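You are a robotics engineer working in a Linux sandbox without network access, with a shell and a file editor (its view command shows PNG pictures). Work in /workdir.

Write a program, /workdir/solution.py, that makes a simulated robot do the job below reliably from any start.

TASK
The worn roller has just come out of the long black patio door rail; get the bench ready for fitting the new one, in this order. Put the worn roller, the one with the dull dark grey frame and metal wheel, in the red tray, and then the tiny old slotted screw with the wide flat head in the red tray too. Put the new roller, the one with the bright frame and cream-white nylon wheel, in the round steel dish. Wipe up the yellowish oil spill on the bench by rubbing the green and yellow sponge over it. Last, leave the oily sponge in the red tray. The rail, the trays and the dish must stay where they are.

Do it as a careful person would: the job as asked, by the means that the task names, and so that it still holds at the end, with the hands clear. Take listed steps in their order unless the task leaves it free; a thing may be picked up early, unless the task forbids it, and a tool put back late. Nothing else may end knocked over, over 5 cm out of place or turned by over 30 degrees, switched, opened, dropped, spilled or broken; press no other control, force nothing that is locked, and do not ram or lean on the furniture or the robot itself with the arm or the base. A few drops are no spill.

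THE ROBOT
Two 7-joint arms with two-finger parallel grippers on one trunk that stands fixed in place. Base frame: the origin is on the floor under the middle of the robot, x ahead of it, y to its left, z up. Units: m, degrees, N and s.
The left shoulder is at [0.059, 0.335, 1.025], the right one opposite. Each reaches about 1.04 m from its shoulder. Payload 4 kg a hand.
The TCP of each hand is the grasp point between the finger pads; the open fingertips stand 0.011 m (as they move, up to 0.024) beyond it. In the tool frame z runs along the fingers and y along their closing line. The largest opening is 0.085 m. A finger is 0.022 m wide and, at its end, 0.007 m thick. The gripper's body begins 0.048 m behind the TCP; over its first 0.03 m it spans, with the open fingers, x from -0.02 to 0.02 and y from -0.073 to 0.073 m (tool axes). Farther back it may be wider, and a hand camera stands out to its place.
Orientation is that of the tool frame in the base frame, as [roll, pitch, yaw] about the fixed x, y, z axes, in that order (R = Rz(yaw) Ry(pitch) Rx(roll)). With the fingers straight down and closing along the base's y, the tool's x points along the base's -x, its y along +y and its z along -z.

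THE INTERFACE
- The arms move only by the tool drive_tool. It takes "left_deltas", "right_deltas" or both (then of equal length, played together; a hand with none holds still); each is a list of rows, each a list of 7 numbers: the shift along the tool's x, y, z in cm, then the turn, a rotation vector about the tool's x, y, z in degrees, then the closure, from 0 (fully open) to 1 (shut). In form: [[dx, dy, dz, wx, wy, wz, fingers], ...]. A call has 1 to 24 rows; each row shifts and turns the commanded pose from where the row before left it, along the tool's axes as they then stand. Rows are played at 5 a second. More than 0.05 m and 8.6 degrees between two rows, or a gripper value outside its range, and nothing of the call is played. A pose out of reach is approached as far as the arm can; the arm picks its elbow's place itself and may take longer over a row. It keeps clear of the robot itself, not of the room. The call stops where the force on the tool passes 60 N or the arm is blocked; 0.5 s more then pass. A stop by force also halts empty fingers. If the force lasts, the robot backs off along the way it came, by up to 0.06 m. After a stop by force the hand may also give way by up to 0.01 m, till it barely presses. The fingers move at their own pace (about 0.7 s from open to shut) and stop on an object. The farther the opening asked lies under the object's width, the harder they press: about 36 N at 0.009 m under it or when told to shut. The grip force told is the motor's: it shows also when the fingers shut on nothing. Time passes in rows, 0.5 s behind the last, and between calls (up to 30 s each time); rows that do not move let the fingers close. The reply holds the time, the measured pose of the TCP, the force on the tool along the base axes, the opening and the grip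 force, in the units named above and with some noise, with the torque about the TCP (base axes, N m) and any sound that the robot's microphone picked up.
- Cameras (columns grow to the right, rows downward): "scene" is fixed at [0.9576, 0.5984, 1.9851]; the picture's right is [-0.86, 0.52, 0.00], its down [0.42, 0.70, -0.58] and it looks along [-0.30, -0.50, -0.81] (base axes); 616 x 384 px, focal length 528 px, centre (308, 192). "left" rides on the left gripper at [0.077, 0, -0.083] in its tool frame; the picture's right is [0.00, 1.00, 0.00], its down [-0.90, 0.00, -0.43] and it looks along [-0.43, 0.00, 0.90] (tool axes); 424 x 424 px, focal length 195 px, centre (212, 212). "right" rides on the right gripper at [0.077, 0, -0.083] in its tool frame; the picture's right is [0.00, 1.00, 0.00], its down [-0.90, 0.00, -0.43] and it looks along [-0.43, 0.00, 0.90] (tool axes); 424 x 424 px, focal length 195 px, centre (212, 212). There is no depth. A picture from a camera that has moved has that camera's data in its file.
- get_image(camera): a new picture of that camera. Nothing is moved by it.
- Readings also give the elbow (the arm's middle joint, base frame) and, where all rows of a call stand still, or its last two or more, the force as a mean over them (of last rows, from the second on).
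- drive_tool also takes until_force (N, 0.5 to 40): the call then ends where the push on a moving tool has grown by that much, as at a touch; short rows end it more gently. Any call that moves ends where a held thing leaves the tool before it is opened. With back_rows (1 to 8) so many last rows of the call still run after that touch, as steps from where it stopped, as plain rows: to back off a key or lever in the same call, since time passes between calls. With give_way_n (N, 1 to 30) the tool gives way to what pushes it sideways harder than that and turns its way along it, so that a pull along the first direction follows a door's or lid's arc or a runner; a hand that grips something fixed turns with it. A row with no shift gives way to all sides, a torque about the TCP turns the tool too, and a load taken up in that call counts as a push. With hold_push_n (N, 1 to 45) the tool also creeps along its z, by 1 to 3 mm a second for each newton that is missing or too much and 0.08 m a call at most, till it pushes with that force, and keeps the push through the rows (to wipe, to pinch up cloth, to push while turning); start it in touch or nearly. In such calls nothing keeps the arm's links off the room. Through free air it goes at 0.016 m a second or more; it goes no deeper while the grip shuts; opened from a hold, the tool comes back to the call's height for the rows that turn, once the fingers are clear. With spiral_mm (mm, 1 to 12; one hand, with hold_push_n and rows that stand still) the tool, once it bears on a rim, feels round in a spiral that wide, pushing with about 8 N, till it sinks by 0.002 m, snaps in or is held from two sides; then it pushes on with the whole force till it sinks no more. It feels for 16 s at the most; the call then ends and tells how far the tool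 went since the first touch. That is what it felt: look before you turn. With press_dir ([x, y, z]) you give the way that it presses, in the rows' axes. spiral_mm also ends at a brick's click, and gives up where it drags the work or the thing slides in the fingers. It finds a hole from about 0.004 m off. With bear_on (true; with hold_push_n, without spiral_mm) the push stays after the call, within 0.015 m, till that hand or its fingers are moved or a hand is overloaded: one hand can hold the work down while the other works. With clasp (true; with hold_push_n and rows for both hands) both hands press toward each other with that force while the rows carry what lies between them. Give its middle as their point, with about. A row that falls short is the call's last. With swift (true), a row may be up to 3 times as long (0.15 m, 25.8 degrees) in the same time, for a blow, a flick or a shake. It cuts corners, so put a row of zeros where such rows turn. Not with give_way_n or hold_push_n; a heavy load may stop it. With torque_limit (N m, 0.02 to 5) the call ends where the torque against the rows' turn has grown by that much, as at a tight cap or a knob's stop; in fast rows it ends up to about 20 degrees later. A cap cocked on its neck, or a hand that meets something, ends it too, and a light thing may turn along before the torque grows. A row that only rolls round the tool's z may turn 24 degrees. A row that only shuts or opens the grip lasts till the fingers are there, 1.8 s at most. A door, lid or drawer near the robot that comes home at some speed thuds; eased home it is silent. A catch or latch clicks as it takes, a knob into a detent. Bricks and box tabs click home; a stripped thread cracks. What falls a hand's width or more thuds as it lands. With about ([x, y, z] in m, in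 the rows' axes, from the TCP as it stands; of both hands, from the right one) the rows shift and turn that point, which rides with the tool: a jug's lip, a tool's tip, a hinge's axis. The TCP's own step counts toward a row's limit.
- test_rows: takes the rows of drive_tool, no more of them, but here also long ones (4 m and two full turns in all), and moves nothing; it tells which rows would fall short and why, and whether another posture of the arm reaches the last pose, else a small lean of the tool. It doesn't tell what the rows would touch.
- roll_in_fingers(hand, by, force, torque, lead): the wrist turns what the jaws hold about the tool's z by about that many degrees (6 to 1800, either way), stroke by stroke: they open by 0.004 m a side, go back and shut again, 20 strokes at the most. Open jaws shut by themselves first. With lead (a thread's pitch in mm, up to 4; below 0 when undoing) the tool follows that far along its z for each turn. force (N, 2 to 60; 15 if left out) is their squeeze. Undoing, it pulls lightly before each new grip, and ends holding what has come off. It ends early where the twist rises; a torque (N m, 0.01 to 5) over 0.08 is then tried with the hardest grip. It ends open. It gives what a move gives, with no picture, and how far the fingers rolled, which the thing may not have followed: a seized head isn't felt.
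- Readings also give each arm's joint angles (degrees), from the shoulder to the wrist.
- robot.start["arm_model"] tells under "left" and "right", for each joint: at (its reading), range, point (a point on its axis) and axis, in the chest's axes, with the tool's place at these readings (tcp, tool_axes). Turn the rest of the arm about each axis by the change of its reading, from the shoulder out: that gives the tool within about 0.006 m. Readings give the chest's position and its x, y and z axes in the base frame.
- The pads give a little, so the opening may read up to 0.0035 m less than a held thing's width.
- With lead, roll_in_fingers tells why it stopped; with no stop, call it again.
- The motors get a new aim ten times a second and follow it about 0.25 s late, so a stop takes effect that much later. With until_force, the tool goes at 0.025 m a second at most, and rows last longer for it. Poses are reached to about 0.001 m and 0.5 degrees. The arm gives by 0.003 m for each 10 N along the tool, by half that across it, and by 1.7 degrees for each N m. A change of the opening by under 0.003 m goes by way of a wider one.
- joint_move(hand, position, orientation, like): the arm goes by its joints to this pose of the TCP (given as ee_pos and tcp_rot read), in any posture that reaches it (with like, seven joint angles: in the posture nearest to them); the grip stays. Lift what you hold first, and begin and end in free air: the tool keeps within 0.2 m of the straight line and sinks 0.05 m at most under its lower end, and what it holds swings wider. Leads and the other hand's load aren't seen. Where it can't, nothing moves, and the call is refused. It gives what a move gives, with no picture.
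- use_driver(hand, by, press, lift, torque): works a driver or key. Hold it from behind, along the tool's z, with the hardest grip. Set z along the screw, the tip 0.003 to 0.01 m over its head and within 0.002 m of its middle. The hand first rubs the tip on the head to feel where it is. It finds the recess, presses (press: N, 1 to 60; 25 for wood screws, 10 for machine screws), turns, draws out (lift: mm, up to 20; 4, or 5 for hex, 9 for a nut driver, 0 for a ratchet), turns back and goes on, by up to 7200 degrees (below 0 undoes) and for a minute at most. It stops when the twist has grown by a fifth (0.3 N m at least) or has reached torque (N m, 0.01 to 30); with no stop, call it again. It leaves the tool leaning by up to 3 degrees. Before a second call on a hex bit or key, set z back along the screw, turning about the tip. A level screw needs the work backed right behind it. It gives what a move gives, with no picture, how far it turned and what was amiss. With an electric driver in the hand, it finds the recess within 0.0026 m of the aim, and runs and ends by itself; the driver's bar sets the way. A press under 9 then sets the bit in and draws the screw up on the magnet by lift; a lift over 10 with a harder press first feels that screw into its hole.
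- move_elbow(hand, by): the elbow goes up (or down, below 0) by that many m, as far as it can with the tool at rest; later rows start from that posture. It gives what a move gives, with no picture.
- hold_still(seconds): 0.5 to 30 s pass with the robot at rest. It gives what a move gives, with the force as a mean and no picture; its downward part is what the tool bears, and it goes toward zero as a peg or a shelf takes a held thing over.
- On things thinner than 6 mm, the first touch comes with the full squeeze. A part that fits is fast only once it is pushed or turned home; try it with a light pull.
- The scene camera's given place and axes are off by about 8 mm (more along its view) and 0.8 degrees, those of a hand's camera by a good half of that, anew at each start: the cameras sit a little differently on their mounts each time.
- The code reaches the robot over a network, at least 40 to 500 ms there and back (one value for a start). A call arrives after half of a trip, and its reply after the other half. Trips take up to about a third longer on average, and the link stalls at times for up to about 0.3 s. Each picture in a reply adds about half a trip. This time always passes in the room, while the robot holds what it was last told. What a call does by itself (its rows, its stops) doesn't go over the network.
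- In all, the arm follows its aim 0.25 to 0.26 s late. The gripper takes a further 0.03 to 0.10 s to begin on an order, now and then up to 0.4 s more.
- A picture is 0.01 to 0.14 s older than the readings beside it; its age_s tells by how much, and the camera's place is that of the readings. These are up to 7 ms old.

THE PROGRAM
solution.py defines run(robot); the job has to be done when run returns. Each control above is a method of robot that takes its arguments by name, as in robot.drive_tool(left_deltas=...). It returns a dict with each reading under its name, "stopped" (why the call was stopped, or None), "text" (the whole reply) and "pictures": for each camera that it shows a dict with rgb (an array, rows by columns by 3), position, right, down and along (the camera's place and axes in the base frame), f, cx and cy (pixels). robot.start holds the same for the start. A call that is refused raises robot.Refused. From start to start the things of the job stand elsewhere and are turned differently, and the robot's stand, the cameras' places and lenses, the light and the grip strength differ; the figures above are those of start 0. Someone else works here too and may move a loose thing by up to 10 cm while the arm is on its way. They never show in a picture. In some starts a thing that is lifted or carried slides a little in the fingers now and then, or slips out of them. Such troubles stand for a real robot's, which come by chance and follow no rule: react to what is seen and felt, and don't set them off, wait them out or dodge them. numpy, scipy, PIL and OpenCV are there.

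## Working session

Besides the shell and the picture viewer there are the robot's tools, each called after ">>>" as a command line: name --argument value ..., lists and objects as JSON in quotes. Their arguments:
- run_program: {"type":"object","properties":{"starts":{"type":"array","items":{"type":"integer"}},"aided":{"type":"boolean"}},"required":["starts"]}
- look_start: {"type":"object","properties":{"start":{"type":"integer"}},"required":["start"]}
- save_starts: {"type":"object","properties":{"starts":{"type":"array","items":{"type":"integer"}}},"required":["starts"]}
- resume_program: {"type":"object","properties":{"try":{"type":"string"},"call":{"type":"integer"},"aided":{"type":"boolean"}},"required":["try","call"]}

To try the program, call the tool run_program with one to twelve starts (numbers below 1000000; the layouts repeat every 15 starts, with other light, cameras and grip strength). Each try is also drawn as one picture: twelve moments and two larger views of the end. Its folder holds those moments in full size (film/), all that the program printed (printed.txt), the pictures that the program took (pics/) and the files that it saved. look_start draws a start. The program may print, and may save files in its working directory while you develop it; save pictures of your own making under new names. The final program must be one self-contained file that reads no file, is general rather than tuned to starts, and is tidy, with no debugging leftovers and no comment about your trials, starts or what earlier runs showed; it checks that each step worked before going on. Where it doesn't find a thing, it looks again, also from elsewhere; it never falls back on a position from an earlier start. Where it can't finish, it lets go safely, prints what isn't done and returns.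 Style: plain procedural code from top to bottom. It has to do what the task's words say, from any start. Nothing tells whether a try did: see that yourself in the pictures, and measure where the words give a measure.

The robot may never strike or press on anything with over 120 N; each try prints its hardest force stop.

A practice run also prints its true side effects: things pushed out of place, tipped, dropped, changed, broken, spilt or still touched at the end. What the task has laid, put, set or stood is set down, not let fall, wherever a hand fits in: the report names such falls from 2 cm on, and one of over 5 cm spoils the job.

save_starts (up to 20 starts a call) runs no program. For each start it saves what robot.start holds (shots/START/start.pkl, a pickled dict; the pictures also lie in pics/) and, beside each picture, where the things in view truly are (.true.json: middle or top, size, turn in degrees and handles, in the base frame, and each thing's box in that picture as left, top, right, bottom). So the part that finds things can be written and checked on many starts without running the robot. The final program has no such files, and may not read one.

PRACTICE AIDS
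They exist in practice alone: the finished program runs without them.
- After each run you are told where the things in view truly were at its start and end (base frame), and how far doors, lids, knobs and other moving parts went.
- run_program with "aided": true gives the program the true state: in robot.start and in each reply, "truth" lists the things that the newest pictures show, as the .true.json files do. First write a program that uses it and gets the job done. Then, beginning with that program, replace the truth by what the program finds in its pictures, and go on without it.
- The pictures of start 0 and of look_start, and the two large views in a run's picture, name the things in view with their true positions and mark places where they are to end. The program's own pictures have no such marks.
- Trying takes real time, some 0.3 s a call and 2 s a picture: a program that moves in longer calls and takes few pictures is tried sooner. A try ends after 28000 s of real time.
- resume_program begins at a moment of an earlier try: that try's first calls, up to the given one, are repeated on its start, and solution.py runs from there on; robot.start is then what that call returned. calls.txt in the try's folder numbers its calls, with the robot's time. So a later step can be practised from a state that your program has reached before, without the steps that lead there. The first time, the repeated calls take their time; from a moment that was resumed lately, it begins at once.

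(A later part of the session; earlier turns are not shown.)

>>> run_program --starts '[551101,652442,821043,328504,757730,544821,350977,454193,411294,665486,761113,542399]' --aided true

```text
start 551101: the program ran to its end; ended at 407 s after 185 calls; force stops 0; side effects: none; picture: runs/039_start551101/film.png
truly, at the start (base frame, m): worn door roller middle [0.308, 0.495, 0.918], turned -25.0 degrees; red scrap tray middle [0.396, 0.707, 0.875], turned -45.0 degrees; old slotted screw middle [0.32, 0.665, 0.868], turned -155.0 degrees; new nylon roller middle [0.768, 0.678, 0.867], turned -18.0 degrees; parts dish middle [0.532, 0.271, 0.882], turned -179.0 degrees; sponge middle [0.53, 0.629, 0.876]; worn wheel at the rail's vice end middle [0.285, 0.496, 0.918], turned to 0.0 degrees (shut 0.0, open 360.0); deck board offcut middle [0.215, 0.617, 0.872], turned -45.0 degrees; driver chuck middle [0.659, 0.124, 0.885], turned to -0.0 degrees (shut 0.0, open 360.0); blue parts tray middle [0.622, 0.7, 0.868], turned 45.0 degrees; torque collar middle [0.677, 0.103, 0.885], turned to 80.0 degrees (shut 0.0, open 240.0); direction switch middle [0.69, 0.045, 0.885], slid to 0.014 (shut 0.0, open 0.014); driver trigger middle [0.73, 0.103, 0.885], slid to -0.0 (shut 0.0, open 0.008)
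truly, at the end (base frame, m): worn door roller middle [0.418, 0.683, 0.871], turned 15.0 degrees; red scrap tray middle [0.396, 0.707, 0.875], turned -45.0 degrees; new nylon roller middle [0.544, 0.271, 0.871], turned -16.0 degrees; parts dish middle [0.532, 0.271, 0.882], turned -179.0 degrees; sponge middle [0.394, 0.74, 0.907]; deck board offcut middle [0.215, 0.617, 0.872], turned -45.0 degrees; worn wheel at the rail's vice end middle [0.4, 0.669, 0.871], turned to 2.2 degrees (shut 0.0, open 360.0); nylon roller wheel middle [0.521, 0.267, 0.871], turned to 2.8 degrees (shut 0.0, open 360.0)
truly, parts that move: worn wheel at the rail's vice end turns from 0 (shut) to 360 (open) degrees: 0 at the start, 0 to 2.2 on the way, 2.2 at the end; driver chuck turns from 0 (shut) to 360 (open) degrees: -0 at the start, -0 to -0 on the way, -0 at the end; torque collar turns from 0 (shut) to 240 (open) degrees: 80 at the start, 80 to 80 on the way, 80 at the end; direction switch slides from 0 (shut) to 14 (open) mm: 14 at the start, 14 to 14 on the way, 14 at the end; driver trigger slides from 0 (shut) to 8 (open) mm: -0 at the start, -0 to -0 on the way, -0 at the end; orange front battery latch turns from 0 (shut) to 7 (open) degrees: -0 at the start, -0 to -0 on the way, -0 at the end; pliers handle turns from 0 (shut) to 26 (open) degrees: 11 at the start, 11 to 11 on the way, 11 at the end; nylon roller wheel turns from 0 (shut) to 360 (open) degrees: -0 at the start, -0 to 2.8 on the way, 2.8 at the end
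Stopped: the sponge is nowhere to be seen. Not done: sponge into the red tray; the last check.

start 652442: the program ran to its end; ended at 359 s after 144 calls; force stops 0; side effects: none; picture: runs/039_start652442/film.png
truly, at the start (base frame, m): worn door roller middle [0.518, 0.083, 0.918], turned -70.0 degrees; red scrap tray middle [0.73, 0.17, 0.875], turned -90.0 degrees; new nylon roller middle [0.732, -0.133, 0.867], turned -56.0 degrees; parts dish middle [0.51, -0.243, 0.882], turned -167.0 degrees; sponge middle [0.847, -0.142, 0.876]; worn wheel at the rail's vice end middle [0.502, 0.099, 0.918], turned to 0.0 degrees (shut 0.0, open 360.0); deck board offcut middle [0.538, 0.234, 0.872], turned -90.0 degrees; driver chuck middle [0.503, -0.428, 0.885], turned to -0.0 degrees (shut 0.0, open 360.0); torque collar middle [0.502, -0.456, 0.885], turned to 80.0 degrees (shut 0.0, open 240.0)
truly, at the end (base frame, m): worn door roller middle [0.729, 0.129, 0.871], turned -45.0 degrees; red scrap tray middle [0.731, 0.169, 0.875], turned -90.0 degrees; old slotted screw middle [0.771, 0.153, 0.872], turned -125.0 degrees; new nylon roller middle [0.515, -0.237, 0.871], turned -1.0 degrees; parts dish middle [0.51, -0.243, 0.882], turned -167.0 degrees; sponge middle [0.73, 0.192, 0.88]; direction switch middle [0.469, -0.506, 0.885], slid to 0.014 (shut 0.0, open 0.014); torque collar middle [0.502, -0.456, 0.885], turned to 80.0 degrees (shut 0.0, open 240.0); driver chuck middle [0.503, -0.428, 0.885], turned to -0.0 degrees (shut 0.0, open 360.0); patio door rail middle [0.529, 0.47, 0.898], turned -90.0 degrees; cordless driver middle [0.549, -0.52, 0.885], turned 86.0 degrees; driver trigger middle [0.539, -0.494, 0.885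], slid to -0.0 (shut 0.0, open 0.008); nylon roller wheel middle [0.494, -0.246, 0.871], turned to 3.2 degrees (shut 0.0, open 360.0); orange-latched battery middle [0.633, -0.526, 0.885], turned 86.0 degrees; orange rear battery latch middle [0.639, -0.554, 0.885], turned to -0.0 degrees (shut 0.0, open 7.0); deck board offcut middle [0.538, 0.234, 0.872], turned -90.0 degrees
truly, parts that move: worn wheel at the rail's vice end turns from 0 (shut) to 360 (open) degrees: 0 at the start, 0 to 2.5 on the way, 2.5 at the end; driver chuck turns from 0 (shut) to 360 (open) degrees: -0 at the start, -0 to -0 on the way, -0 at the end; torque collar turns from 0 (shut) to 240 (open) degrees: 80 at the start, 80 to 80 on the way, 80 at the end; direction switch slides from 0 (shut) to 14 (open) mm: 14 at the start, 14 to 14 on the way, 14 at the end; driver trigger slides from 0 (shut) to 8 (open) mm: -0 at the start, -0 to -0 on the way, -0 at the end; orange front battery latch turns from 0 (shut) to 7 (open) degrees: -0 at the start, -0 to -0 on the way, -0 at the end; orange rear battery latch turns from 0 (shut) to 7 (open) degrees: -0 at the start, -0 to -0 on the way, -0 at the end; nylon roller wheel turns from 0 (shut) to 360 (open) degrees: -0 at the start, -0 to 3.2 on the way, 3.2 at the end
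The job is done.

start 821043: the program ran to its end; ended at 319 s after 146 calls; force stops 0; side effects: none; picture: runs/039_start821043/film.png
truly, at the start (base frame, m): worn door roller middle [0.518, 0.083, 0.918], turned -70.0 degrees; red scrap tray middle [0.73, 0.17, 0.875], turned -90.0 degrees; old slotted screw middle [0.562, 0.016, 0.868], turned 0.0 degrees; new nylon roller middle [0.592, -0.17, 0.867], turned -60.0 degrees; parts dish middle [0.58, -0.338, 0.882], turned -19.0 degrees; sponge middle [0.77, 0.02, 0.876]; worn wheel at the rail's vice end middle [0.502, 0.099, 0.918], turned to 0.0 degrees (shut 0.0, open 360.0); deck board offcut middle [0.538, 0.234, 0.872], turned -90.0 degrees; nylon roller wheel middle [0.574, -0.157, 0.867], turned to -0.0 degrees (shut 0.0, open 360.0); driver chuck middle [0.503, -0.429, 0.885], turned to -0.0 degrees (shut 0.0, open 360.0); torque collar middle [0.501, -0.456, 0.885], turned to 80.0 degrees (shut 0.0, open 240.0); patio door rail middle [0.529, 0.47, 0.898], turned -90.0 degrees; direction switch middle [0.469, -0.506, 0.885], slid to 0.014 (shut 0.0, open 0.014); driver trigger middle [0.539, -0.494, 0.885], slid to -0.0 (shut 0.0, open 0.008); cordless driver middle [0.549, -0.52, 0.885], turned 86.0 degrees
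truly, at the end (base frame, m): worn door roller middle [0.719, 0.147, 0.871], turned 0.0 degrees; red scrap tray middle [0.73, 0.17, 0.875], turned -90.0 degrees; old slotted screw middle [0.768, 0.152, 0.872], turned 60.0 degrees; new nylon roller middle [0.582, -0.33, 0.871], turned 30.0 degrees; parts dish middle [0.58, -0.338, 0.882], turned -19.0 degrees; sponge middle [0.735, 0.196, 0.88]; direction switch middle [0.469, -0.506, 0.885], slid to 0.014 (shut 0.0, open 0.014); torque collar middle [0.501, -0.456, 0.885], turned to 80.0 degrees (shut 0.0, open 240.0); patio door rail middle [0.529, 0.47, 0.898], turned -90.0 degrees; driver chuck middle [0.503, -0.429, 0.885], turned to -0.0 degrees (shut 0.0, open 360.0); cordless driver middle [0.549, -0.52, 0.885], turned 86.0 degrees; driver trigger middle [0.539, -0.494, 0.885], slid to -0.0 (shut 0.0, open 0.008); nylon roller wheel middle [0.569, -0.349, 0.871], turned to -0.8 degrees (shut 0.0, open 360.0); orange-latched battery middle [0.633, -0.526, 0.885], turned 86.0 degrees; deck board offcut middle [0.538, 0.234, 0.872], turned -90.0 degrees
truly, parts that move: worn wheel at the rail's vice end turns from 0 (shut) to 360 (open) degrees: 0 at the start, 0 to 3.1 on the way, 3 at the end; nylon roller wheel turns from 0 (shut) to 360 (open) degrees: -0 at the start, -0.8 to 0.5 on the way, -0.8 at the end; driver chuck turns from 0 (shut) to 360 (open) degrees: -0 at the start, -0 to -0 on the way, -0 at the end; torque collar turns from 0 (shut) to 240 (open) degrees: 80 at the start, 80 to 80 on the way, 80 at the end; direction switch slides from 0 (shut) to 14 (open) mm: 14 at the start, 14 to 14 on the way, 14 at the end; driver trigger slides from 0 (shut) to 8 (open) mm: -0 at the start, -0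 to -0 on the way, -0 at the end; orange front battery latch turns from 0 (shut) to 7 (open) degrees: -0 at the start, -0 to -0 on the way, -0 at the end; pliers handle turns from 0 (shut) to 26 (open) degrees: 11 at the start, 11 to 11 on the way, 11 at the end
The job is done.

start 328504: the program ran to its end; ended at 375 s after 166 calls; force stops 0; side effects: none; picture: runs/039_start328504/film.png
truly, at the start (base frame, m): worn door roller middle [0.468, 0.083, 0.918], turned -70.0 degrees; red scrap tray middle [0.68, 0.17, 0.875], turned -90.0 degrees; old slotted screw middle [0.452, -0.176, 0.868], turned -177.0 degrees; new nylon roller middle [0.927, -0.079, 0.867], turned 150.0 degrees; parts dish middle [0.495, -0.289, 0.882], turned 102.0 degrees; sponge middle [0.726, -0.108, 0.876]; worn wheel at the rail's vice end middle [0.452, 0.099, 0.918], turned to 0.0 degrees (shut 0.0, open 360.0); driver chuck middle [0.453, -0.429, 0.885], turned to -0.0 degrees (shut 0.0, open 360.0); torque collar middle [0.451, -0.456, 0.885], turned to 80.0 degrees (shut 0.0, open 240.0); direction switch middle [0.419, -0.506, 0.885], slid to 0.014 (shut 0.0, open 0.014); driver trigger middle [0.489, -0.494, 0.885], slid to -0.0 (shut 0.0, open 0.008); deck board offcut middle [0.488, 0.234, 0.872], turned -90.0 degrees; cordless driver middle [0.499, -0.52, 0.885], turned 86.0 degrees; orange front battery latch middle [0.593, -0.498, 0.885], turned to -0.0 degrees (shut 0.0, open 7.0); orange-latched battery middle [0.583, -0.526, 0.885], turned 86.0 degrees
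truly, at the end (base frame, m): worn door roller middle [0.682, 0.129, 0.871], turned -46.0 degrees; red scrap tray middle [0.681, 0.17, 0.875], turned -90.0 degrees; old slotted screw middle [0.722, 0.152, 0.872], turned -133.0 degrees; new nylon roller middle [0.487, -0.297, 0.871], turned -180.0 degrees; parts dish middle [0.495, -0.289, 0.882], turned 102.0 degrees; sponge middle [0.68, 0.192, 0.88]; patio door rail middle [0.479, 0.47, 0.898], turned -90.0 degrees; direction switch middle [0.419, -0.506, 0.885], slid to 0.014 (shut 0.0, open 0.014); torque collar middle [0.451, -0.456, 0.885], turned to 80.0 degrees (shut 0.0, open 240.0); driver chuck middle [0.453, -0.429, 0.885], turned to -0.0 degrees (shut 0.0, open 360.0); cordless driver middle [0.499, -0.52, 0.885], turned 86.0 degrees; driver trigger middle [0.489, -0.494, 0.885], slid to -0.0 (shut 0.0, open 0.008); orange front battery latch middle [0.593, -0.498, 0.885], turned to -0.0 degrees (shut 0.0, open 7.0); nylon roller wheel middle [0.508, -0.287, 0.871], turned to -1.7 degrees (shut 0.0, open 360.0); orange-latched battery middle [0.583, -0.526, 0.885], turned 86.0 degrees; deck board offcut middle [0.488, 0.234, 0.872], turned -90.0 degrees
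truly, parts that move: worn wheel at the rail's vice end turns from 0 (shut) to 360 (open) degrees: 0 at the start, -0.2 to 0.4 on the way, 0.4 at the end; driver chuck turns from 0 (shut) to 360 (open) degrees: -0 at the start, -0 to -0 on the way, -0 at the end; torque collar turns from 0 (shut) to 240 (open) degrees: 80 at the start, 80 to 80 on the way, 80 at the end; direction switch slides from 0 (shut) to 14 (open) mm: 14 at the start, 14 to 14 on the way, 14 at the end; driver trigger slides from 0 (shut) to 8 (open) mm: -0 at the start, -0 to -0 on the way, -0 at the end; orange front battery latch turns from 0 (shut) to 7 (open) degrees: -0 at the start, -0 to -0 on the way, -0 at the end; nylon roller wheel turns from 0 (shut) to 360 (open) degrees: -0 at the start, -1.7 to -0 on the way, -1.7 at the end; pliers handle turns from 0 (shut) to 26 (open) degrees: 11 at the start, 11 to 11 on the way, 11 at the end
The job is done.

start 757730: the program ran to its end; ended at 319 s after 149 calls; force stops 0; side effects: none; picture: runs/039_start757730/film.png
truly, at the start (base frame, m): worn door roller middle [0.518, 0.083, 0.918], turned -70.0 degrees; red scrap tray middle [0.73, 0.17, 0.875], turned -90.0 degrees; new nylon roller middle [0.874, -0.165, 0.867], turned -8.0 degrees; parts dish middle [0.585, -0.323, 0.882], turned -93.0 degrees; sponge middle [0.623, -0.157, 0.876]; worn wheel at the rail's vice end middle [0.502, 0.099, 0.918], turned to 0.0 degrees (shut 0.0, open 360.0); driver chuck middle [0.503, -0.429, 0.885], turned to -0.0 degrees (shut 0.0, open 360.0); deck board offcut middle [0.538, 0.234, 0.872], turned -90.0 degrees; torque collar middle [0.501, -0.456, 0.885], turned to 80.0 degrees (shut 0.0, open 240.0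); direction switch middle [0.469, -0.506, 0.885], slid to 0.014 (shut 0.0, open 0.014); driver trigger middle [0.539, -0.494, 0.885], slid to -0.0 (shut 0.0, open 0.008); cordless driver middle [0.549, -0.52, 0.885], turned 86.0 degrees
truly, at the end (base frame, m): worn door roller middle [0.717, 0.148, 0.871], turned 1.0 degrees; red scrap tray middle [0.73, 0.17, 0.875], turned -90.0 degrees; old slotted screw middle [0.765, 0.154, 0.872], turned -178.0 degrees; new nylon roller middle [0.596, -0.318, 0.871], turned -1.0 degrees; parts dish middle [0.585, -0.323, 0.882], turned -93.0 degrees; sponge middle [0.73, 0.195, 0.88]; direction switch middle [0.469, -0.506, 0.885], slid to 0.014 (shut 0.0, open 0.014); torque collar middle [0.501, -0.456, 0.885], turned to 80.0 degrees (shut 0.0, open 240.0); driver chuck middle [0.503, -0.429, 0.885], turned to -0.0 degrees (shut 0.0, open 360.0); patio door rail middle [0.529, 0.47, 0.898], turned -90.0 degrees; cordless driver middle [0.549, -0.52, 0.885], turned 86.0 degrees; driver trigger middle [0.539, -0.494, 0.885], slid to -0.0 (shut 0.0, open 0.008); nylon roller wheel middle [0.575, -0.327, 0.871], turned to 1.9 degrees (shut 0.0, open 360.0); orange-latched battery middle [0.633, -0.526, 0.885], turned 86.0 degrees; deck board offcut middle [0.538, 0.234, 0.872], turned -90.0 degrees
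truly, parts that move: worn wheel at the rail's vice end turns from 0 (shut) to 360 (open) degrees: 0 at the start, 0 to 0.9 on the way, 0.9 at the end; driver chuck turns from 0 (shut) to 360 (open) degrees: -0 at the start, -0 to -0 on the way, -0 at the end; torque collar turns from 0 (shut) to 240 (open) degrees: 80 at the start, 80 to 80 on the way, 80 at the end; direction switch slides from 0 (shut) to 14 (open) mm: 14 at the start, 14 to 14 on the way, 14 at the end; driver trigger slides from 0 (shut) to 8 (open) mm: -0 at the start, -0 to -0 on the way, -0 at the end; nylon roller wheel turns from 0 (shut) to 360 (open) degrees: -0 at the start, -0 to 1.9 on the way, 1.9 at the end; orange front battery latch turns from 0 (shut) to 7 (open) degrees: -0 at the start, -0 to -0 on the way, -0 at the end; pliers handle turns from 0 (shut) to 26 (open) degrees: 11 at the start, 11 to 11 on the way, 11 at the end
The job is done.

start 544821: the program ran to its end; ended at 585 s after 214 calls; force stops 0; side effects: none; picture: runs/039_start544821/film.png
truly, at the start (base frame, m): worn door roller middle [0.468, 0.133, 0.918], turned -70.0 degrees; red scrap tray middle [0.68, 0.22, 0.875], turned -90.0 degrees; new nylon roller middle [0.739, -0.071, 0.867], turned -140.0 degrees; parts dish middle [0.488, -0.228, 0.882], turned -139.0 degrees; sponge middle [0.84, 0.222, 0.876]; worn wheel at the rail's vice end middle [0.452, 0.149, 0.918], turned to 0.0 degrees (shut 0.0, open 360.0); deck board offcut middle [0.488, 0.284, 0.872], turned -90.0 degrees; driver chuck middle [0.453, -0.379, 0.885], turned to -0.0 degrees (shut 0.0, open 360.0); torque collar middle [0.451, -0.406, 0.885], turned to 80.0 degrees (shut 0.0, open 240.0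)
truly, at the end (base frame, m): worn door roller middle [0.682, 0.18, 0.871], turned -46.0 degrees; red scrap tray middle [0.68, 0.22, 0.875], turned -90.0 degrees; old slotted screw middle [0.709, 0.202, 0.868], turned -90.0 degrees; new nylon roller middle [0.485, -0.235, 0.871], turned -165.0 degrees; parts dish middle [0.488, -0.228, 0.882], turned -139.0 degrees; sponge middle [0.678, 0.246, 0.88]; direction switch middle [0.419, -0.456, 0.885], slid to 0.014 (shut 0.0, open 0.014); torque collar middle [0.451, -0.406, 0.885], turned to 80.0 degrees (shut 0.0, open 240.0); patio door rail middle [0.479, 0.52, 0.898], turned -90.0 degrees; cordless driver middle [0.499, -0.47, 0.885], turned 86.0 degrees; driver chuck middle [0.453, -0.379, 0.885], turned to -0.0 degrees (shut 0.0, open 360.0); driver trigger middle [0.489, -0.444, 0.885], slid to -0.0 (shut 0.0, open 0.008); orange-latched battery middle [0.583, -0.476, 0.885], turned 86.0 degrees; orange front battery latch middle [0.593, -0.448, 0.885], turned to -0.0 degrees (shut 0.0, open 7.0); deck board offcut middle [0.488, 0.284, 0.872], turned -90.0 degrees; nylon roller wheel middle [0.502, -0.221, 0.871], turned to -1.5 degrees (shut 0.0, open 360.0)
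truly, parts that move: worn wheel at the rail's vice end turns from 0 (shut) to 360 (open) degrees: 0 at the start, 0 to 2.2 on the way, 2.2 at the end; driver chuck turns from 0 (shut) to 360 (open) degrees: -0 at the start, -0 to -0 on the way, -0 at the end; torque collar turns from 0 (shut) to 240 (open) degrees: 80 at the start, 80 to 80 on the way, 80 at the end; direction switch slides from 0 (shut) to 14 (open) mm: 14 at the start, 14 to 14 on the way, 14 at the end; driver trigger slides from 0 (shut) to 8 (open) mm: -0 at the start, -0 to -0 on the way, -0 at the end; orange front battery latch turns from 0 (shut) to 7 (open) degrees: -0 at the start, -0 to -0 on the way, -0 at the end; nylon roller wheel turns from 0 (shut) to 360 (open) degrees: -0 at the start, -1.5 to 0.2 on the way, -1.5 at the end; pliers handle turns from 0 (shut) to 26 (open) degrees: 11 at the start, 11 to 11 on the way, 11 at the end
The job is done.

start 350977: the program ran to its end; ended at 365 s after 155 calls; force stops 0; side effects: none; picture: runs/039_start350977/film.png
truly, at the start (base frame, m): worn door roller middle [0.518, 0.083, 0.918], turned -70.0 degrees; red scrap tray middle [0.73, 0.17, 0.875], turned -90.0 degrees; old slotted screw middle [0.545, 0.039, 0.868], turned 61.0 degrees; new nylon roller middle [0.82, -0.082, 0.867], turned 26.0 degrees; parts dish middle [0.572, -0.268, 0.882], turned -66.0 degrees; sponge middle [0.909, 0.195, 0.876]; worn wheel at the rail's vice end middle [0.502, 0.099, 0.918], turned to 0.0 degrees (shut 0.0, open 360.0); driver chuck middle [0.503, -0.429, 0.885], turned to -0.0 degrees (shut 0.0, open 360.0); torque collar middle [0.501, -0.456, 0.885], turned to 80.0 degrees (shut 0.0, open 240.0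); deck board offcut middle [0.538, 0.234, 0.872], turned -90.0 degrees; driver trigger middle [0.539, -0.494, 0.885], slid to -0.0 (shut 0.0, open 0.008); nylon roller wheel middle [0.805, -0.1, 0.867], turned to -0.0 degrees (shut 0.0, open 360.0); cordless driver middle [0.549, -0.52, 0.885], turned 86.0 degrees
truly, at the end (base frame, m): worn door roller middle [0.729, 0.129, 0.871], turned -46.0 degrees; red scrap tray middle [0.73, 0.17, 0.875], turned -90.0 degrees; old slotted screw middle [0.762, 0.152, 0.872], turned -27.0 degrees; new nylon roller middle [0.576, -0.26, 0.871], turned 14.0 degrees; parts dish middle [0.572, -0.268, 0.882], turned -66.0 degrees; sponge middle [0.729, 0.193, 0.88]; direction switch middle [0.469, -0.506, 0.885], slid to 0.014 (shut 0.0, open 0.014); torque collar middle [0.501, -0.456, 0.885], turned to 80.0 degrees (shut 0.0, open 240.0); driver chuck middle [0.503, -0.429, 0.885], turned to -0.0 degrees (shut 0.0, open 360.0); patio door rail middle [0.529, 0.47, 0.898], turned -90.0 degrees; cordless driver middle [0.549, -0.52, 0.885], turned 86.0 degrees; driver trigger middle [0.539, -0.494, 0.885], slid to -0.0 (shut 0.0, open 0.008); nylon roller wheel middle [0.558, -0.274, 0.871], turned to 0.4 degrees (shut 0.0, open 360.0); orange front battery latch middle [0.643, -0.498, 0.885], turned to -0.0 degrees (shut 0.0, open 7.0); orange-latched battery middle [0.633, -0.526, 0.885], turned 86.0 degrees; deck board offcut middle [0.538, 0.234, 0.872], turned -90.0 degrees
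truly, parts that move: worn wheel at the rail's vice end turns from 0 (shut) to 360 (open) degrees: 0 at the start, 0 to 3.3 on the way, 3.3 at the end; driver chuck turns from 0 (shut) to 360 (open) degrees: -0 at the start, -0 to -0 on the way, -0 at the end; torque collar turns from 0 (shut) to 240 (open) degrees: 80 at the start, 80 to 80 on the way, 80 at the end; driver trigger slides from 0 (shut) to 8 (open) mm: -0 at the start, -0 to -0 on the way, -0 at the end; nylon roller wheel turns from 0 (shut) to 360 (open) degrees: -0 at the start, -0 to 1.4 on the way, 0.4 at the end; orange front battery latch turns from 0 (shut) to 7 (open) degrees: -0 at the start, -0 to -0 on the way, -0 at the end; direction switch slides from 0 (shut) to 14 (open) mm: 14 at the start, 14 to 14 on the way, 14 at the end; pliers handle turns from 0 (shut) to 26 (open) degrees: 11 at the start, 11 to 11 on the way, 11 at the end
The job is done.

start 454193: the program ran to its end; ended at 299 s after 140 calls; force stops 0; side effects: none; picture: runs/039_start454193/film.png
truly, at the start (base frame, m): worn door roller middle [0.518, 0.183, 0.918], turned -70.0 degrees; red scrap tray middle [0.73, 0.27, 0.875], turned -90.0 degrees; old slotted screw middle [0.492, -0.033, 0.868], turned -114.0 degrees; new nylon roller middle [0.803, -0.297, 0.867], turned 128.0 degrees; parts dish middle [0.552, -0.183, 0.882], turned 133.0 degrees; sponge middle [0.77, 0.12, 0.876]; worn wheel at the rail's vice end middle [0.502, 0.199, 0.918], turned to 0.0 degrees (shut 0.0, open 360.0); deck board offcut middle [0.538, 0.334, 0.872], turned -90.0 degrees; driver chuck middle [0.503, -0.329, 0.885], turned to -0.0 degrees (shut 0.0, open 360.0); torque collar middle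 [0.501, -0.356, 0.885], turned to 80.0 degrees (shut 0.0, open 240.0); direction switch middle [0.469, -0.406, 0.885], slid to 0.014 (shut 0.0, open 0.014); driver trigger middle [0.539, -0.394, 0.885], slid to -0.0 (shut 0.0, open 0.008); cordless driver middle [0.549, -0.42, 0.885], turned 86.0 degrees
truly, at the end (base frame, m): worn door roller middle [0.718, 0.247, 0.871], turned 0.0 degrees; red scrap tray middle [0.73, 0.27, 0.875], turned -90.0 degrees; old slotted screw middle [0.766, 0.252, 0.872], turned -98.0 degrees; new nylon roller middle [0.547, -0.191, 0.871], turned -165.0 degrees; parts dish middle [0.552, -0.183, 0.882], turned 133.0 degrees; sponge middle [0.73, 0.296, 0.88]; direction switch middle [0.469, -0.406, 0.885], slid to 0.014 (shut 0.0, open 0.014); cordless driver middle [0.549, -0.42, 0.885], turned 86.0 degrees; torque collar middle [0.501, -0.356, 0.885], turned to 80.0 degrees (shut 0.0, open 240.0); patio door rail middle [0.529, 0.57, 0.898], turned -90.0 degrees; driver trigger middle [0.539, -0.394, 0.885], slid to -0.0 (shut 0.0, open 0.008); driver chuck middle [0.503, -0.329, 0.885], turned to -0.0 degrees (shut 0.0, open 360.0); deck board offcut middle [0.538, 0.334, 0.872], turned -90.0 degrees; orange-latched battery middle [0.633, -0.426, 0.885], turned 86.0 degrees; orange front battery latch middle [0.643, -0.398, 0.885], turned to -0.0 degrees (shut 0.0, open 7.0)
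truly, parts that move: worn wheel at the rail's vice end turns from 0 (shut) to 360 (open) degrees: 0 at the start, 0 to 3.2 on the way, 3.1 at the end; driver chuck turns from 0 (shut) to 360 (open) degrees: -0 at the start, -0 to -0 on the way, -0 at the end; torque collar turns from 0 (shut) to 240 (open) degrees: 80 at the start, 80 to 80 on the way, 80 at the end; direction switch slides from 0 (shut) to 14 (open) mm: 14 at the start, 14 to 14 on the way, 14 at the end; driver trigger slides from 0 (shut) to 8 (open) mm: -0 at the start, -0 to -0 on the way, -0 at the end; orange front battery latch turns from 0 (shut) to 7 (open) degrees: -0 at the start, -0 to -0 on the way, -0 at the end; nylon roller wheel turns from 0 (shut) to 360 (open) degrees: -0 at the start, -1 to -0 on the way, -0.9 at the end; pliers handle turns from 0 (shut) to 26 (open) degrees: 11 at the start, 11 to 11 on the way, 11 at the end
The job is done.

start 411294: the program ran to its end; ended at 328 s after 147 calls; force stops 0; side effects: none; picture: runs/039_start411294/film.png
truly, at the start (base frame, m): worn door roller middle [0.518, 0.133, 0.918], turned -70.0 degrees; red scrap tray middle [0.73, 0.22, 0.875], turned -90.0 degrees; old slotted screw middle [0.484, 0.103, 0.868], turned -33.0 degrees; new nylon roller middle [0.745, -0.342, 0.867], turned 75.0 degrees; parts dish middle [0.575, -0.204, 0.882], turned 33.0 degrees; sponge middle [0.881, -0.054, 0.876]; worn wheel at the rail's vice end middle [0.502, 0.149, 0.918], turned to 0.0 degrees (shut 0.0, open 360.0); deck board offcut middle [0.538, 0.284, 0.872], turned -90.0 degrees; driver chuck middle [0.503, -0.379, 0.885], turned to -0.0 degrees (shut 0.0, open 360.0); torque collar middle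 [0.501, -0.406, 0.885], turned to 80.0 degrees (shut 0.0, open 240.0); direction switch middle [0.469, -0.456, 0.885], slid to 0.014 (shut 0.0, open 0.014); driver trigger middle [0.539, -0.444, 0.885], slid to -0.0 (shut 0.0, open 0.008); cordless driver middle [0.549, -0.47, 0.885], turned 86.0 degrees; orange front battery latch middle [0.643, -0.448, 0.885], turned to -0.0 degrees (shut 0.0, open 7.0); patio door rail middle [0.529, 0.52, 0.898], turned -90.0 degrees; orange-latched battery middle [0.633, -0.476, 0.885], turned 86.0 degrees
truly, at the end (base frame, m): worn door roller middle [0.717, 0.197, 0.871], turned 0.0 degrees; red scrap tray middle [0.73, 0.22, 0.875], turned -90.0 degrees; old slotted screw middle [0.766, 0.201, 0.872], turned -33.0 degrees; new nylon roller middle [0.581, -0.197, 0.871], turned 0.0 degrees; parts dish middle [0.575, -0.204, 0.882], turned 33.0 degrees; sponge middle [0.731, 0.245, 0.88]; direction switch middle [0.469, -0.456, 0.885], slid to 0.014 (shut 0.0, open 0.014); torque collar middle [0.501, -0.406, 0.885], turned to 80.0 degrees (shut 0.0, open 240.0); patio door rail middle [0.529, 0.52, 0.898], turned -90.0 degrees; driver chuck middle [0.503, -0.379, 0.885], turned to -0.0 degrees (shut 0.0, open 360.0); cordless driver middle [0.549, -0.47, 0.885], turned 86.0 degrees; driver trigger middle [0.539, -0.444, 0.885], slid to -0.0 (shut 0.0, open 0.008); deck board offcut middle [0.538, 0.284, 0.872], turned -90.0 degrees; orange-latched battery middle [0.633, -0.476, 0.885], turned 86.0 degrees; orange front battery latch middle [0.643, -0.448, 0.885], turned to -0.0 degrees (shut 0.0, open 7.0); nylon roller wheel middle [0.56, -0.206, 0.871], turned to 0.6 degrees (shut 0.0, open 360.0)
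truly, parts that move: worn wheel at the rail's vice end turns from 0 (shut) to 360 (open) degrees: 0 at the start, 0 to 2.1 on the way, 2.1 at the end; driver chuck turns from 0 (shut) to 360 (open) degrees: -0 at the start, -0 to -0 on the way, -0 at the end; torque collar turns from 0 (shut) to 240 (open) degrees: 80 at the start, 80 to 80 on the way, 80 at the end; direction switch slides from 0 (shut) to 14 (open) mm: 14 at the start, 14 to 14 on the way, 14 at the end; driver trigger slides from 0 (shut) to 8 (open) mm: -0 at the start, -0 to -0 on the way, -0 at the end; orange front battery latch turns from 0 (shut) to 7 (open) degrees: -0 at the start, -0 to -0 on the way, -0 at the end; nylon roller wheel turns from 0 (shut) to 360 (open) degrees: -0 at the start, -0 to 0.7 on the way, 0.6 at the end; pliers handle turns from 0 (shut) to 26 (open) degrees: 11 at the start, 11 to 11 on the way, 11 at the end
The job is done.

start 665486: the program ran to its end; ended at 381 s after 147 calls; force stops 0; side effects: none; picture: runs/039_start665486/film.png
truly, at the start (base frame, m): worn door roller middle [0.468, 0.083, 0.918], turned -70.0 degrees; red scrap tray middle [0.68, 0.17, 0.875], turned -90.0 degrees; new nylon roller middle [0.792, -0.32, 0.867], turned -15.0 degrees; parts dish middle [0.458, -0.217, 0.882], turned -169.0 degrees; sponge middle [0.739, -0.121, 0.876]; worn wheel at the rail's vice end middle [0.452, 0.099, 0.918], turned to 0.0 degrees (shut 0.0, open 360.0); driver chuck middle [0.453, -0.429, 0.885], turned to -0.0 degrees (shut 0.0, open 360.0); deck board offcut middle [0.488, 0.234, 0.872], turned -90.0 degrees; torque collar middle [0.451, -0.456, 0.885], turned to 80.0 degrees (shut 0.0, open 240.0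); direction switch middle [0.419, -0.506, 0.885], slid to 0.014 (shut 0.0, open 0.014); driver trigger middle [0.489, -0.494, 0.885], slid to -0.0 (shut 0.0, open 0.008); cordless driver middle [0.499, -0.52, 0.885], turned 86.0 degrees; orange front battery latch middle [0.593, -0.498, 0.885], turned to -0.0 degrees (shut 0.0, open 7.0); orange-latched battery middle [0.583, -0.526, 0.885], turned 86.0 degrees
truly, at the end (base frame, m): worn door roller middle [0.68, 0.127, 0.871], turned -46.0 degrees; red scrap tray middle [0.68, 0.17, 0.875], turned -90.0 degrees; old slotted screw middle [0.719, 0.151, 0.872], turned -153.0 degrees; new nylon roller middle [0.461, -0.206, 0.871], turned 15.0 degrees; parts dish middle [0.458, -0.217, 0.882], turned -169.0 degrees; sponge middle [0.679, 0.196, 0.88]; direction switch middle [0.419, -0.506, 0.885], slid to 0.014 (shut 0.0, open 0.014); patio door rail middle [0.479, 0.47, 0.898], turned -90.0 degrees; torque collar middle [0.451, -0.456, 0.885], turned to 80.0 degrees (shut 0.0, open 240.0); driver chuck middle [0.453, -0.429, 0.885], turned to -0.0 degrees (shut 0.0, open 360.0); cordless driver middle [0.499, -0.52, 0.885], turned 86.0 degrees; driver trigger middle [0.489, -0.494, 0.885], slid to -0.0 (shut 0.0, open 0.008); orange front battery latch middle [0.593, -0.498, 0.885], turned to -0.0 degrees (shut 0.0, open 7.0); orange-latched battery middle [0.583, -0.526, 0.885], turned 86.0 degrees; nylon roller wheel middle [0.443, -0.221, 0.871], turned to -0.6 degrees (shut 0.0, open 360.0); deck board offcut middle [0.488, 0.234, 0.872], turned -90.0 degrees
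truly, parts that move: worn wheel at the rail's vice end turns from 0 (shut) to 360 (open) degrees: 0 at the start, 0 to 3.4 on the way, 3.4 at the end; driver chuck turns from 0 (shut) to 360 (open) degrees: -0 at the start, -0 to -0 on the way, -0 at the end; torque collar turns from 0 (shut) to 240 (open) degrees: 80 at the start, 80 to 80 on the way, 80 at the end; direction switch slides from 0 (shut) to 14 (open) mm: 14 at the start, 14 to 14 on the way, 14 at the end; driver trigger slides from 0 (shut) to 8 (open) mm: -0 at the start, -0 to -0 on the way, -0 at the end; orange front battery latch turns from 0 (shut) to 7 (open) degrees: -0 at the start, -0 to -0 on the way, -0 at the end; nylon roller wheel turns from 0 (shut) to 360 (open) degrees: -0 at the start, -1.6 to -0 on the way, -0.6 at the end; pliers handle turns from 0 (shut) to 26 (open) degrees: 11 at the start, 11 to 11 on the way, 11 at the end
The job is done.

start 761113: the program ran to its end; ended at 578 s after 232 calls; force stops 0; side effects: none; picture: runs/039_start761113/film.png
truly, at the start (base frame, m): worn door roller middle [0.468, 0.083, 0.918], turned -70.0 degrees; red scrap tray middle [0.68, 0.17, 0.875], turned -90.0 degrees; new nylon roller middle [0.766, -0.104, 0.867], turned 102.0 degrees; parts dish middle [0.482, -0.257, 0.882], turned -159.0 degrees; sponge middle [0.83, 0.163, 0.876]; worn wheel at the rail's vice end middle [0.452, 0.099, 0.918], turned to 0.0 degrees (shut 0.0, open 360.0); deck board offcut middle [0.488, 0.234, 0.872], turned -90.0 degrees; patio door rail middle [0.479, 0.47, 0.898], turned -90.0 degrees; driver chuck middle [0.453, -0.428, 0.885], turned to -0.0 degrees (shut 0.0, open 360.0); torque collar middle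 [0.452, -0.456, 0.885], turned to 80.0 degrees (shut 0.0, open 240.0)
truly, at the end (base frame, m): worn door roller middle [0.679, 0.127, 0.871], turned -46.0 degrees; red scrap tray middle [0.68, 0.17, 0.875], turned -90.0 degrees; old slotted screw middle [0.712, 0.152, 0.868], turned -113.0 degrees; new nylon roller middle [0.474, -0.25, 0.871], turned 90.0 degrees; parts dish middle [0.482, -0.257, 0.882], turned -159.0 degrees; sponge middle [0.678, 0.193, 0.88]; patio door rail middle [0.479, 0.47, 0.898], turned -90.0 degrees; direction switch middle [0.419, -0.506, 0.885], slid to 0.014 (shut 0.0, open 0.014); torque collar middle [0.452, -0.456, 0.885], turned to 80.0 degrees (shut 0.0, open 240.0); driver chuck middle [0.453, -0.428, 0.885], turned to -0.0 degrees (shut 0.0, open 360.0); cordless driver middle [0.499, -0.52, 0.885], turned 86.0 degrees; driver trigger middle [0.489, -0.494, 0.885], slid to -0.0 (shut 0.0, open 0.008); orange front battery latch middle [0.593, -0.498, 0.885], turned to -0.0 degrees (shut 0.0, open 7.0); nylon roller wheel middle [0.483, -0.271, 0.871], turned to -1.7 degrees (shut 0.0, open 360.0); orange-latched battery middle [0.583, -0.526, 0.885], turned 86.0 degrees; deck board offcut middle [0.488, 0.234, 0.872], turned -90.0 degrees
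truly, parts that move: worn wheel at the rail's vice end turns from 0 (shut) to 360 (open) degrees: 0 at the start, 0 to 2.4 on the way, 2.4 at the end; driver chuck turns from 0 (shut) to 360 (open) degrees: -0 at the start, -0 to -0 on the way, -0 at the end; torque collar turns from 0 (shut) to 240 (open) degrees: 80 at the start, 80 to 80 on the way, 80 at the end; direction switch slides from 0 (shut) to 14 (open) mm: 14 at the start, 14 to 14 on the way, 14 at the end; driver trigger slides from 0 (shut) to 8 (open) mm: -0 at the start, -0 to -0 on the way, -0 at the end; orange front battery latch turns from 0 (shut) to 7 (open) degrees: -0 at the start, -0 to -0 on the way, -0 at the end; nylon roller wheel turns from 0 (shut) to 360 (open) degrees: -0 at the start, -4.6 to -0 on the way, -1.7 at the end; pliers handle turns from 0 (shut) to 26 (open) degrees: 11 at the start, 11 to 11 on the way, 11 at the end
The job is done.

start 542399: the program ran to its end; ended at 297 s after 82 calls; force stops 0; side effects: sponge was laid on the spill, not wiped over it; picture: runs/039_start542399/film.png
truly, at the start (base frame, m): worn door roller middle [0.568, 0.133, 0.918], turned -70.0 degrees; red scrap tray middle [0.78, 0.22, 0.875], turned -90.0 degrees; old slotted screw middle [0.517, 0.036, 0.868], turned 93.0 degrees; new nylon roller middle [0.993, -0.087, 0.867], turned 128.0 degrees; parts dish middle [0.576, -0.211, 0.882], turned -73.0 degrees; sponge middle [0.82, 0.07, 0.876]; worn wheel at the rail's vice end middle [0.552, 0.149, 0.918], turned to 0.0 degrees (shut 0.0, open 360.0); driver chuck middle [0.553, -0.379, 0.885], turned to -0.0 degrees (shut 0.0, open 360.0); torque collar middle [0.551, -0.406, 0.885], turned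 to 80.0 degrees (shut 0.0, open 240.0); deck board offcut middle [0.588, 0.284, 0.872], turned -90.0 degrees; direction switch middle [0.519, -0.456, 0.885], slid to 0.014 (shut 0.0, open 0.014); driver trigger middle [0.589, -0.444, 0.885], slid to -0.0 (shut 0.0, open 0.008); cordless driver middle [0.599, -0.47, 0.885], turned 86.0 degrees
truly, at the end (base frame, m): worn door roller middle [0.568, 0.133, 0.918], turned -70.0 degrees; red scrap tray middle [0.78, 0.22, 0.875], turned -90.0 degrees; old slotted screw middle [0.517, 0.036, 0.868], turned 93.0 degrees; new nylon roller middle [0.993, -0.087, 0.867], turned 128.0 degrees; parts dish middle [0.576, -0.211, 0.882], turned -73.0 degrees; sponge middle [0.82, 0.07, 0.876]; direction switch middle [0.519, -0.456, 0.885], slid to 0.014 (shut 0.0, open 0.014); torque collar middle [0.551, -0.406, 0.885], turned to 80.0 degrees (shut 0.0, open 240.0); driver chuck middle [0.553, -0.379, 0.885], turned to -0.0 degrees (shut 0.0, open 360.0); patio door rail middle [0.579, 0.52, 0.898], turned -90.0 degrees; cordless driver middle [0.599, -0.47, 0.885], turned 86.0 degrees; driver trigger middle [0.589, -0.444, 0.885], slid to -0.0 (shut 0.0, open 0.008); deck board offcut middle [0.588, 0.284, 0.872], turned -90.0 degrees; worn wheel at the rail's vice end middle [0.552, 0.149, 0.918], turned to 0.0 degrees (shut 0.0, open 360.0)
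truly, parts that move: worn wheel at the rail's vice end turns from 0 (shut) to 360 (open) degrees: 0 at the start, 0 to 0 on the way, 0 at the end; driver chuck turns from 0 (shut) to 360 (open) degrees: -0 at the start, -0 to -0 on the way, -0 at the end; torque collar turns from 0 (shut) to 240 (open) degrees: 80 at the start, 80 to 80 on the way, 80 at the end; direction switch slides from 0 (shut) to 14 (open) mm: 14 at the start, 14 to 14 on the way, 14 at the end; driver trigger slides from 0 (shut) to 8 (open) mm: -0 at the start, -0 to -0 on the way, -0 at the end; orange front battery latch turns from 0 (shut) to 7 (open) degrees: -0 at the start, -0 to -0 on the way, -0 at the end; nylon roller wheel turns from 0 (shut) to 360 (open) degrees: -0 at the start, -0 to -0 on the way, -0 at the end; pliers handle turns from 0 (shut) to 26 (open) degrees: 11 at the start, 11 to 11 on the way, 11 at the end
Stopped: not found: worn roller. Not done: worn roller into the red tray; screw into the red tray; new roller into the dish; wiping up the oil; sponge into the red tray; the last check.
```

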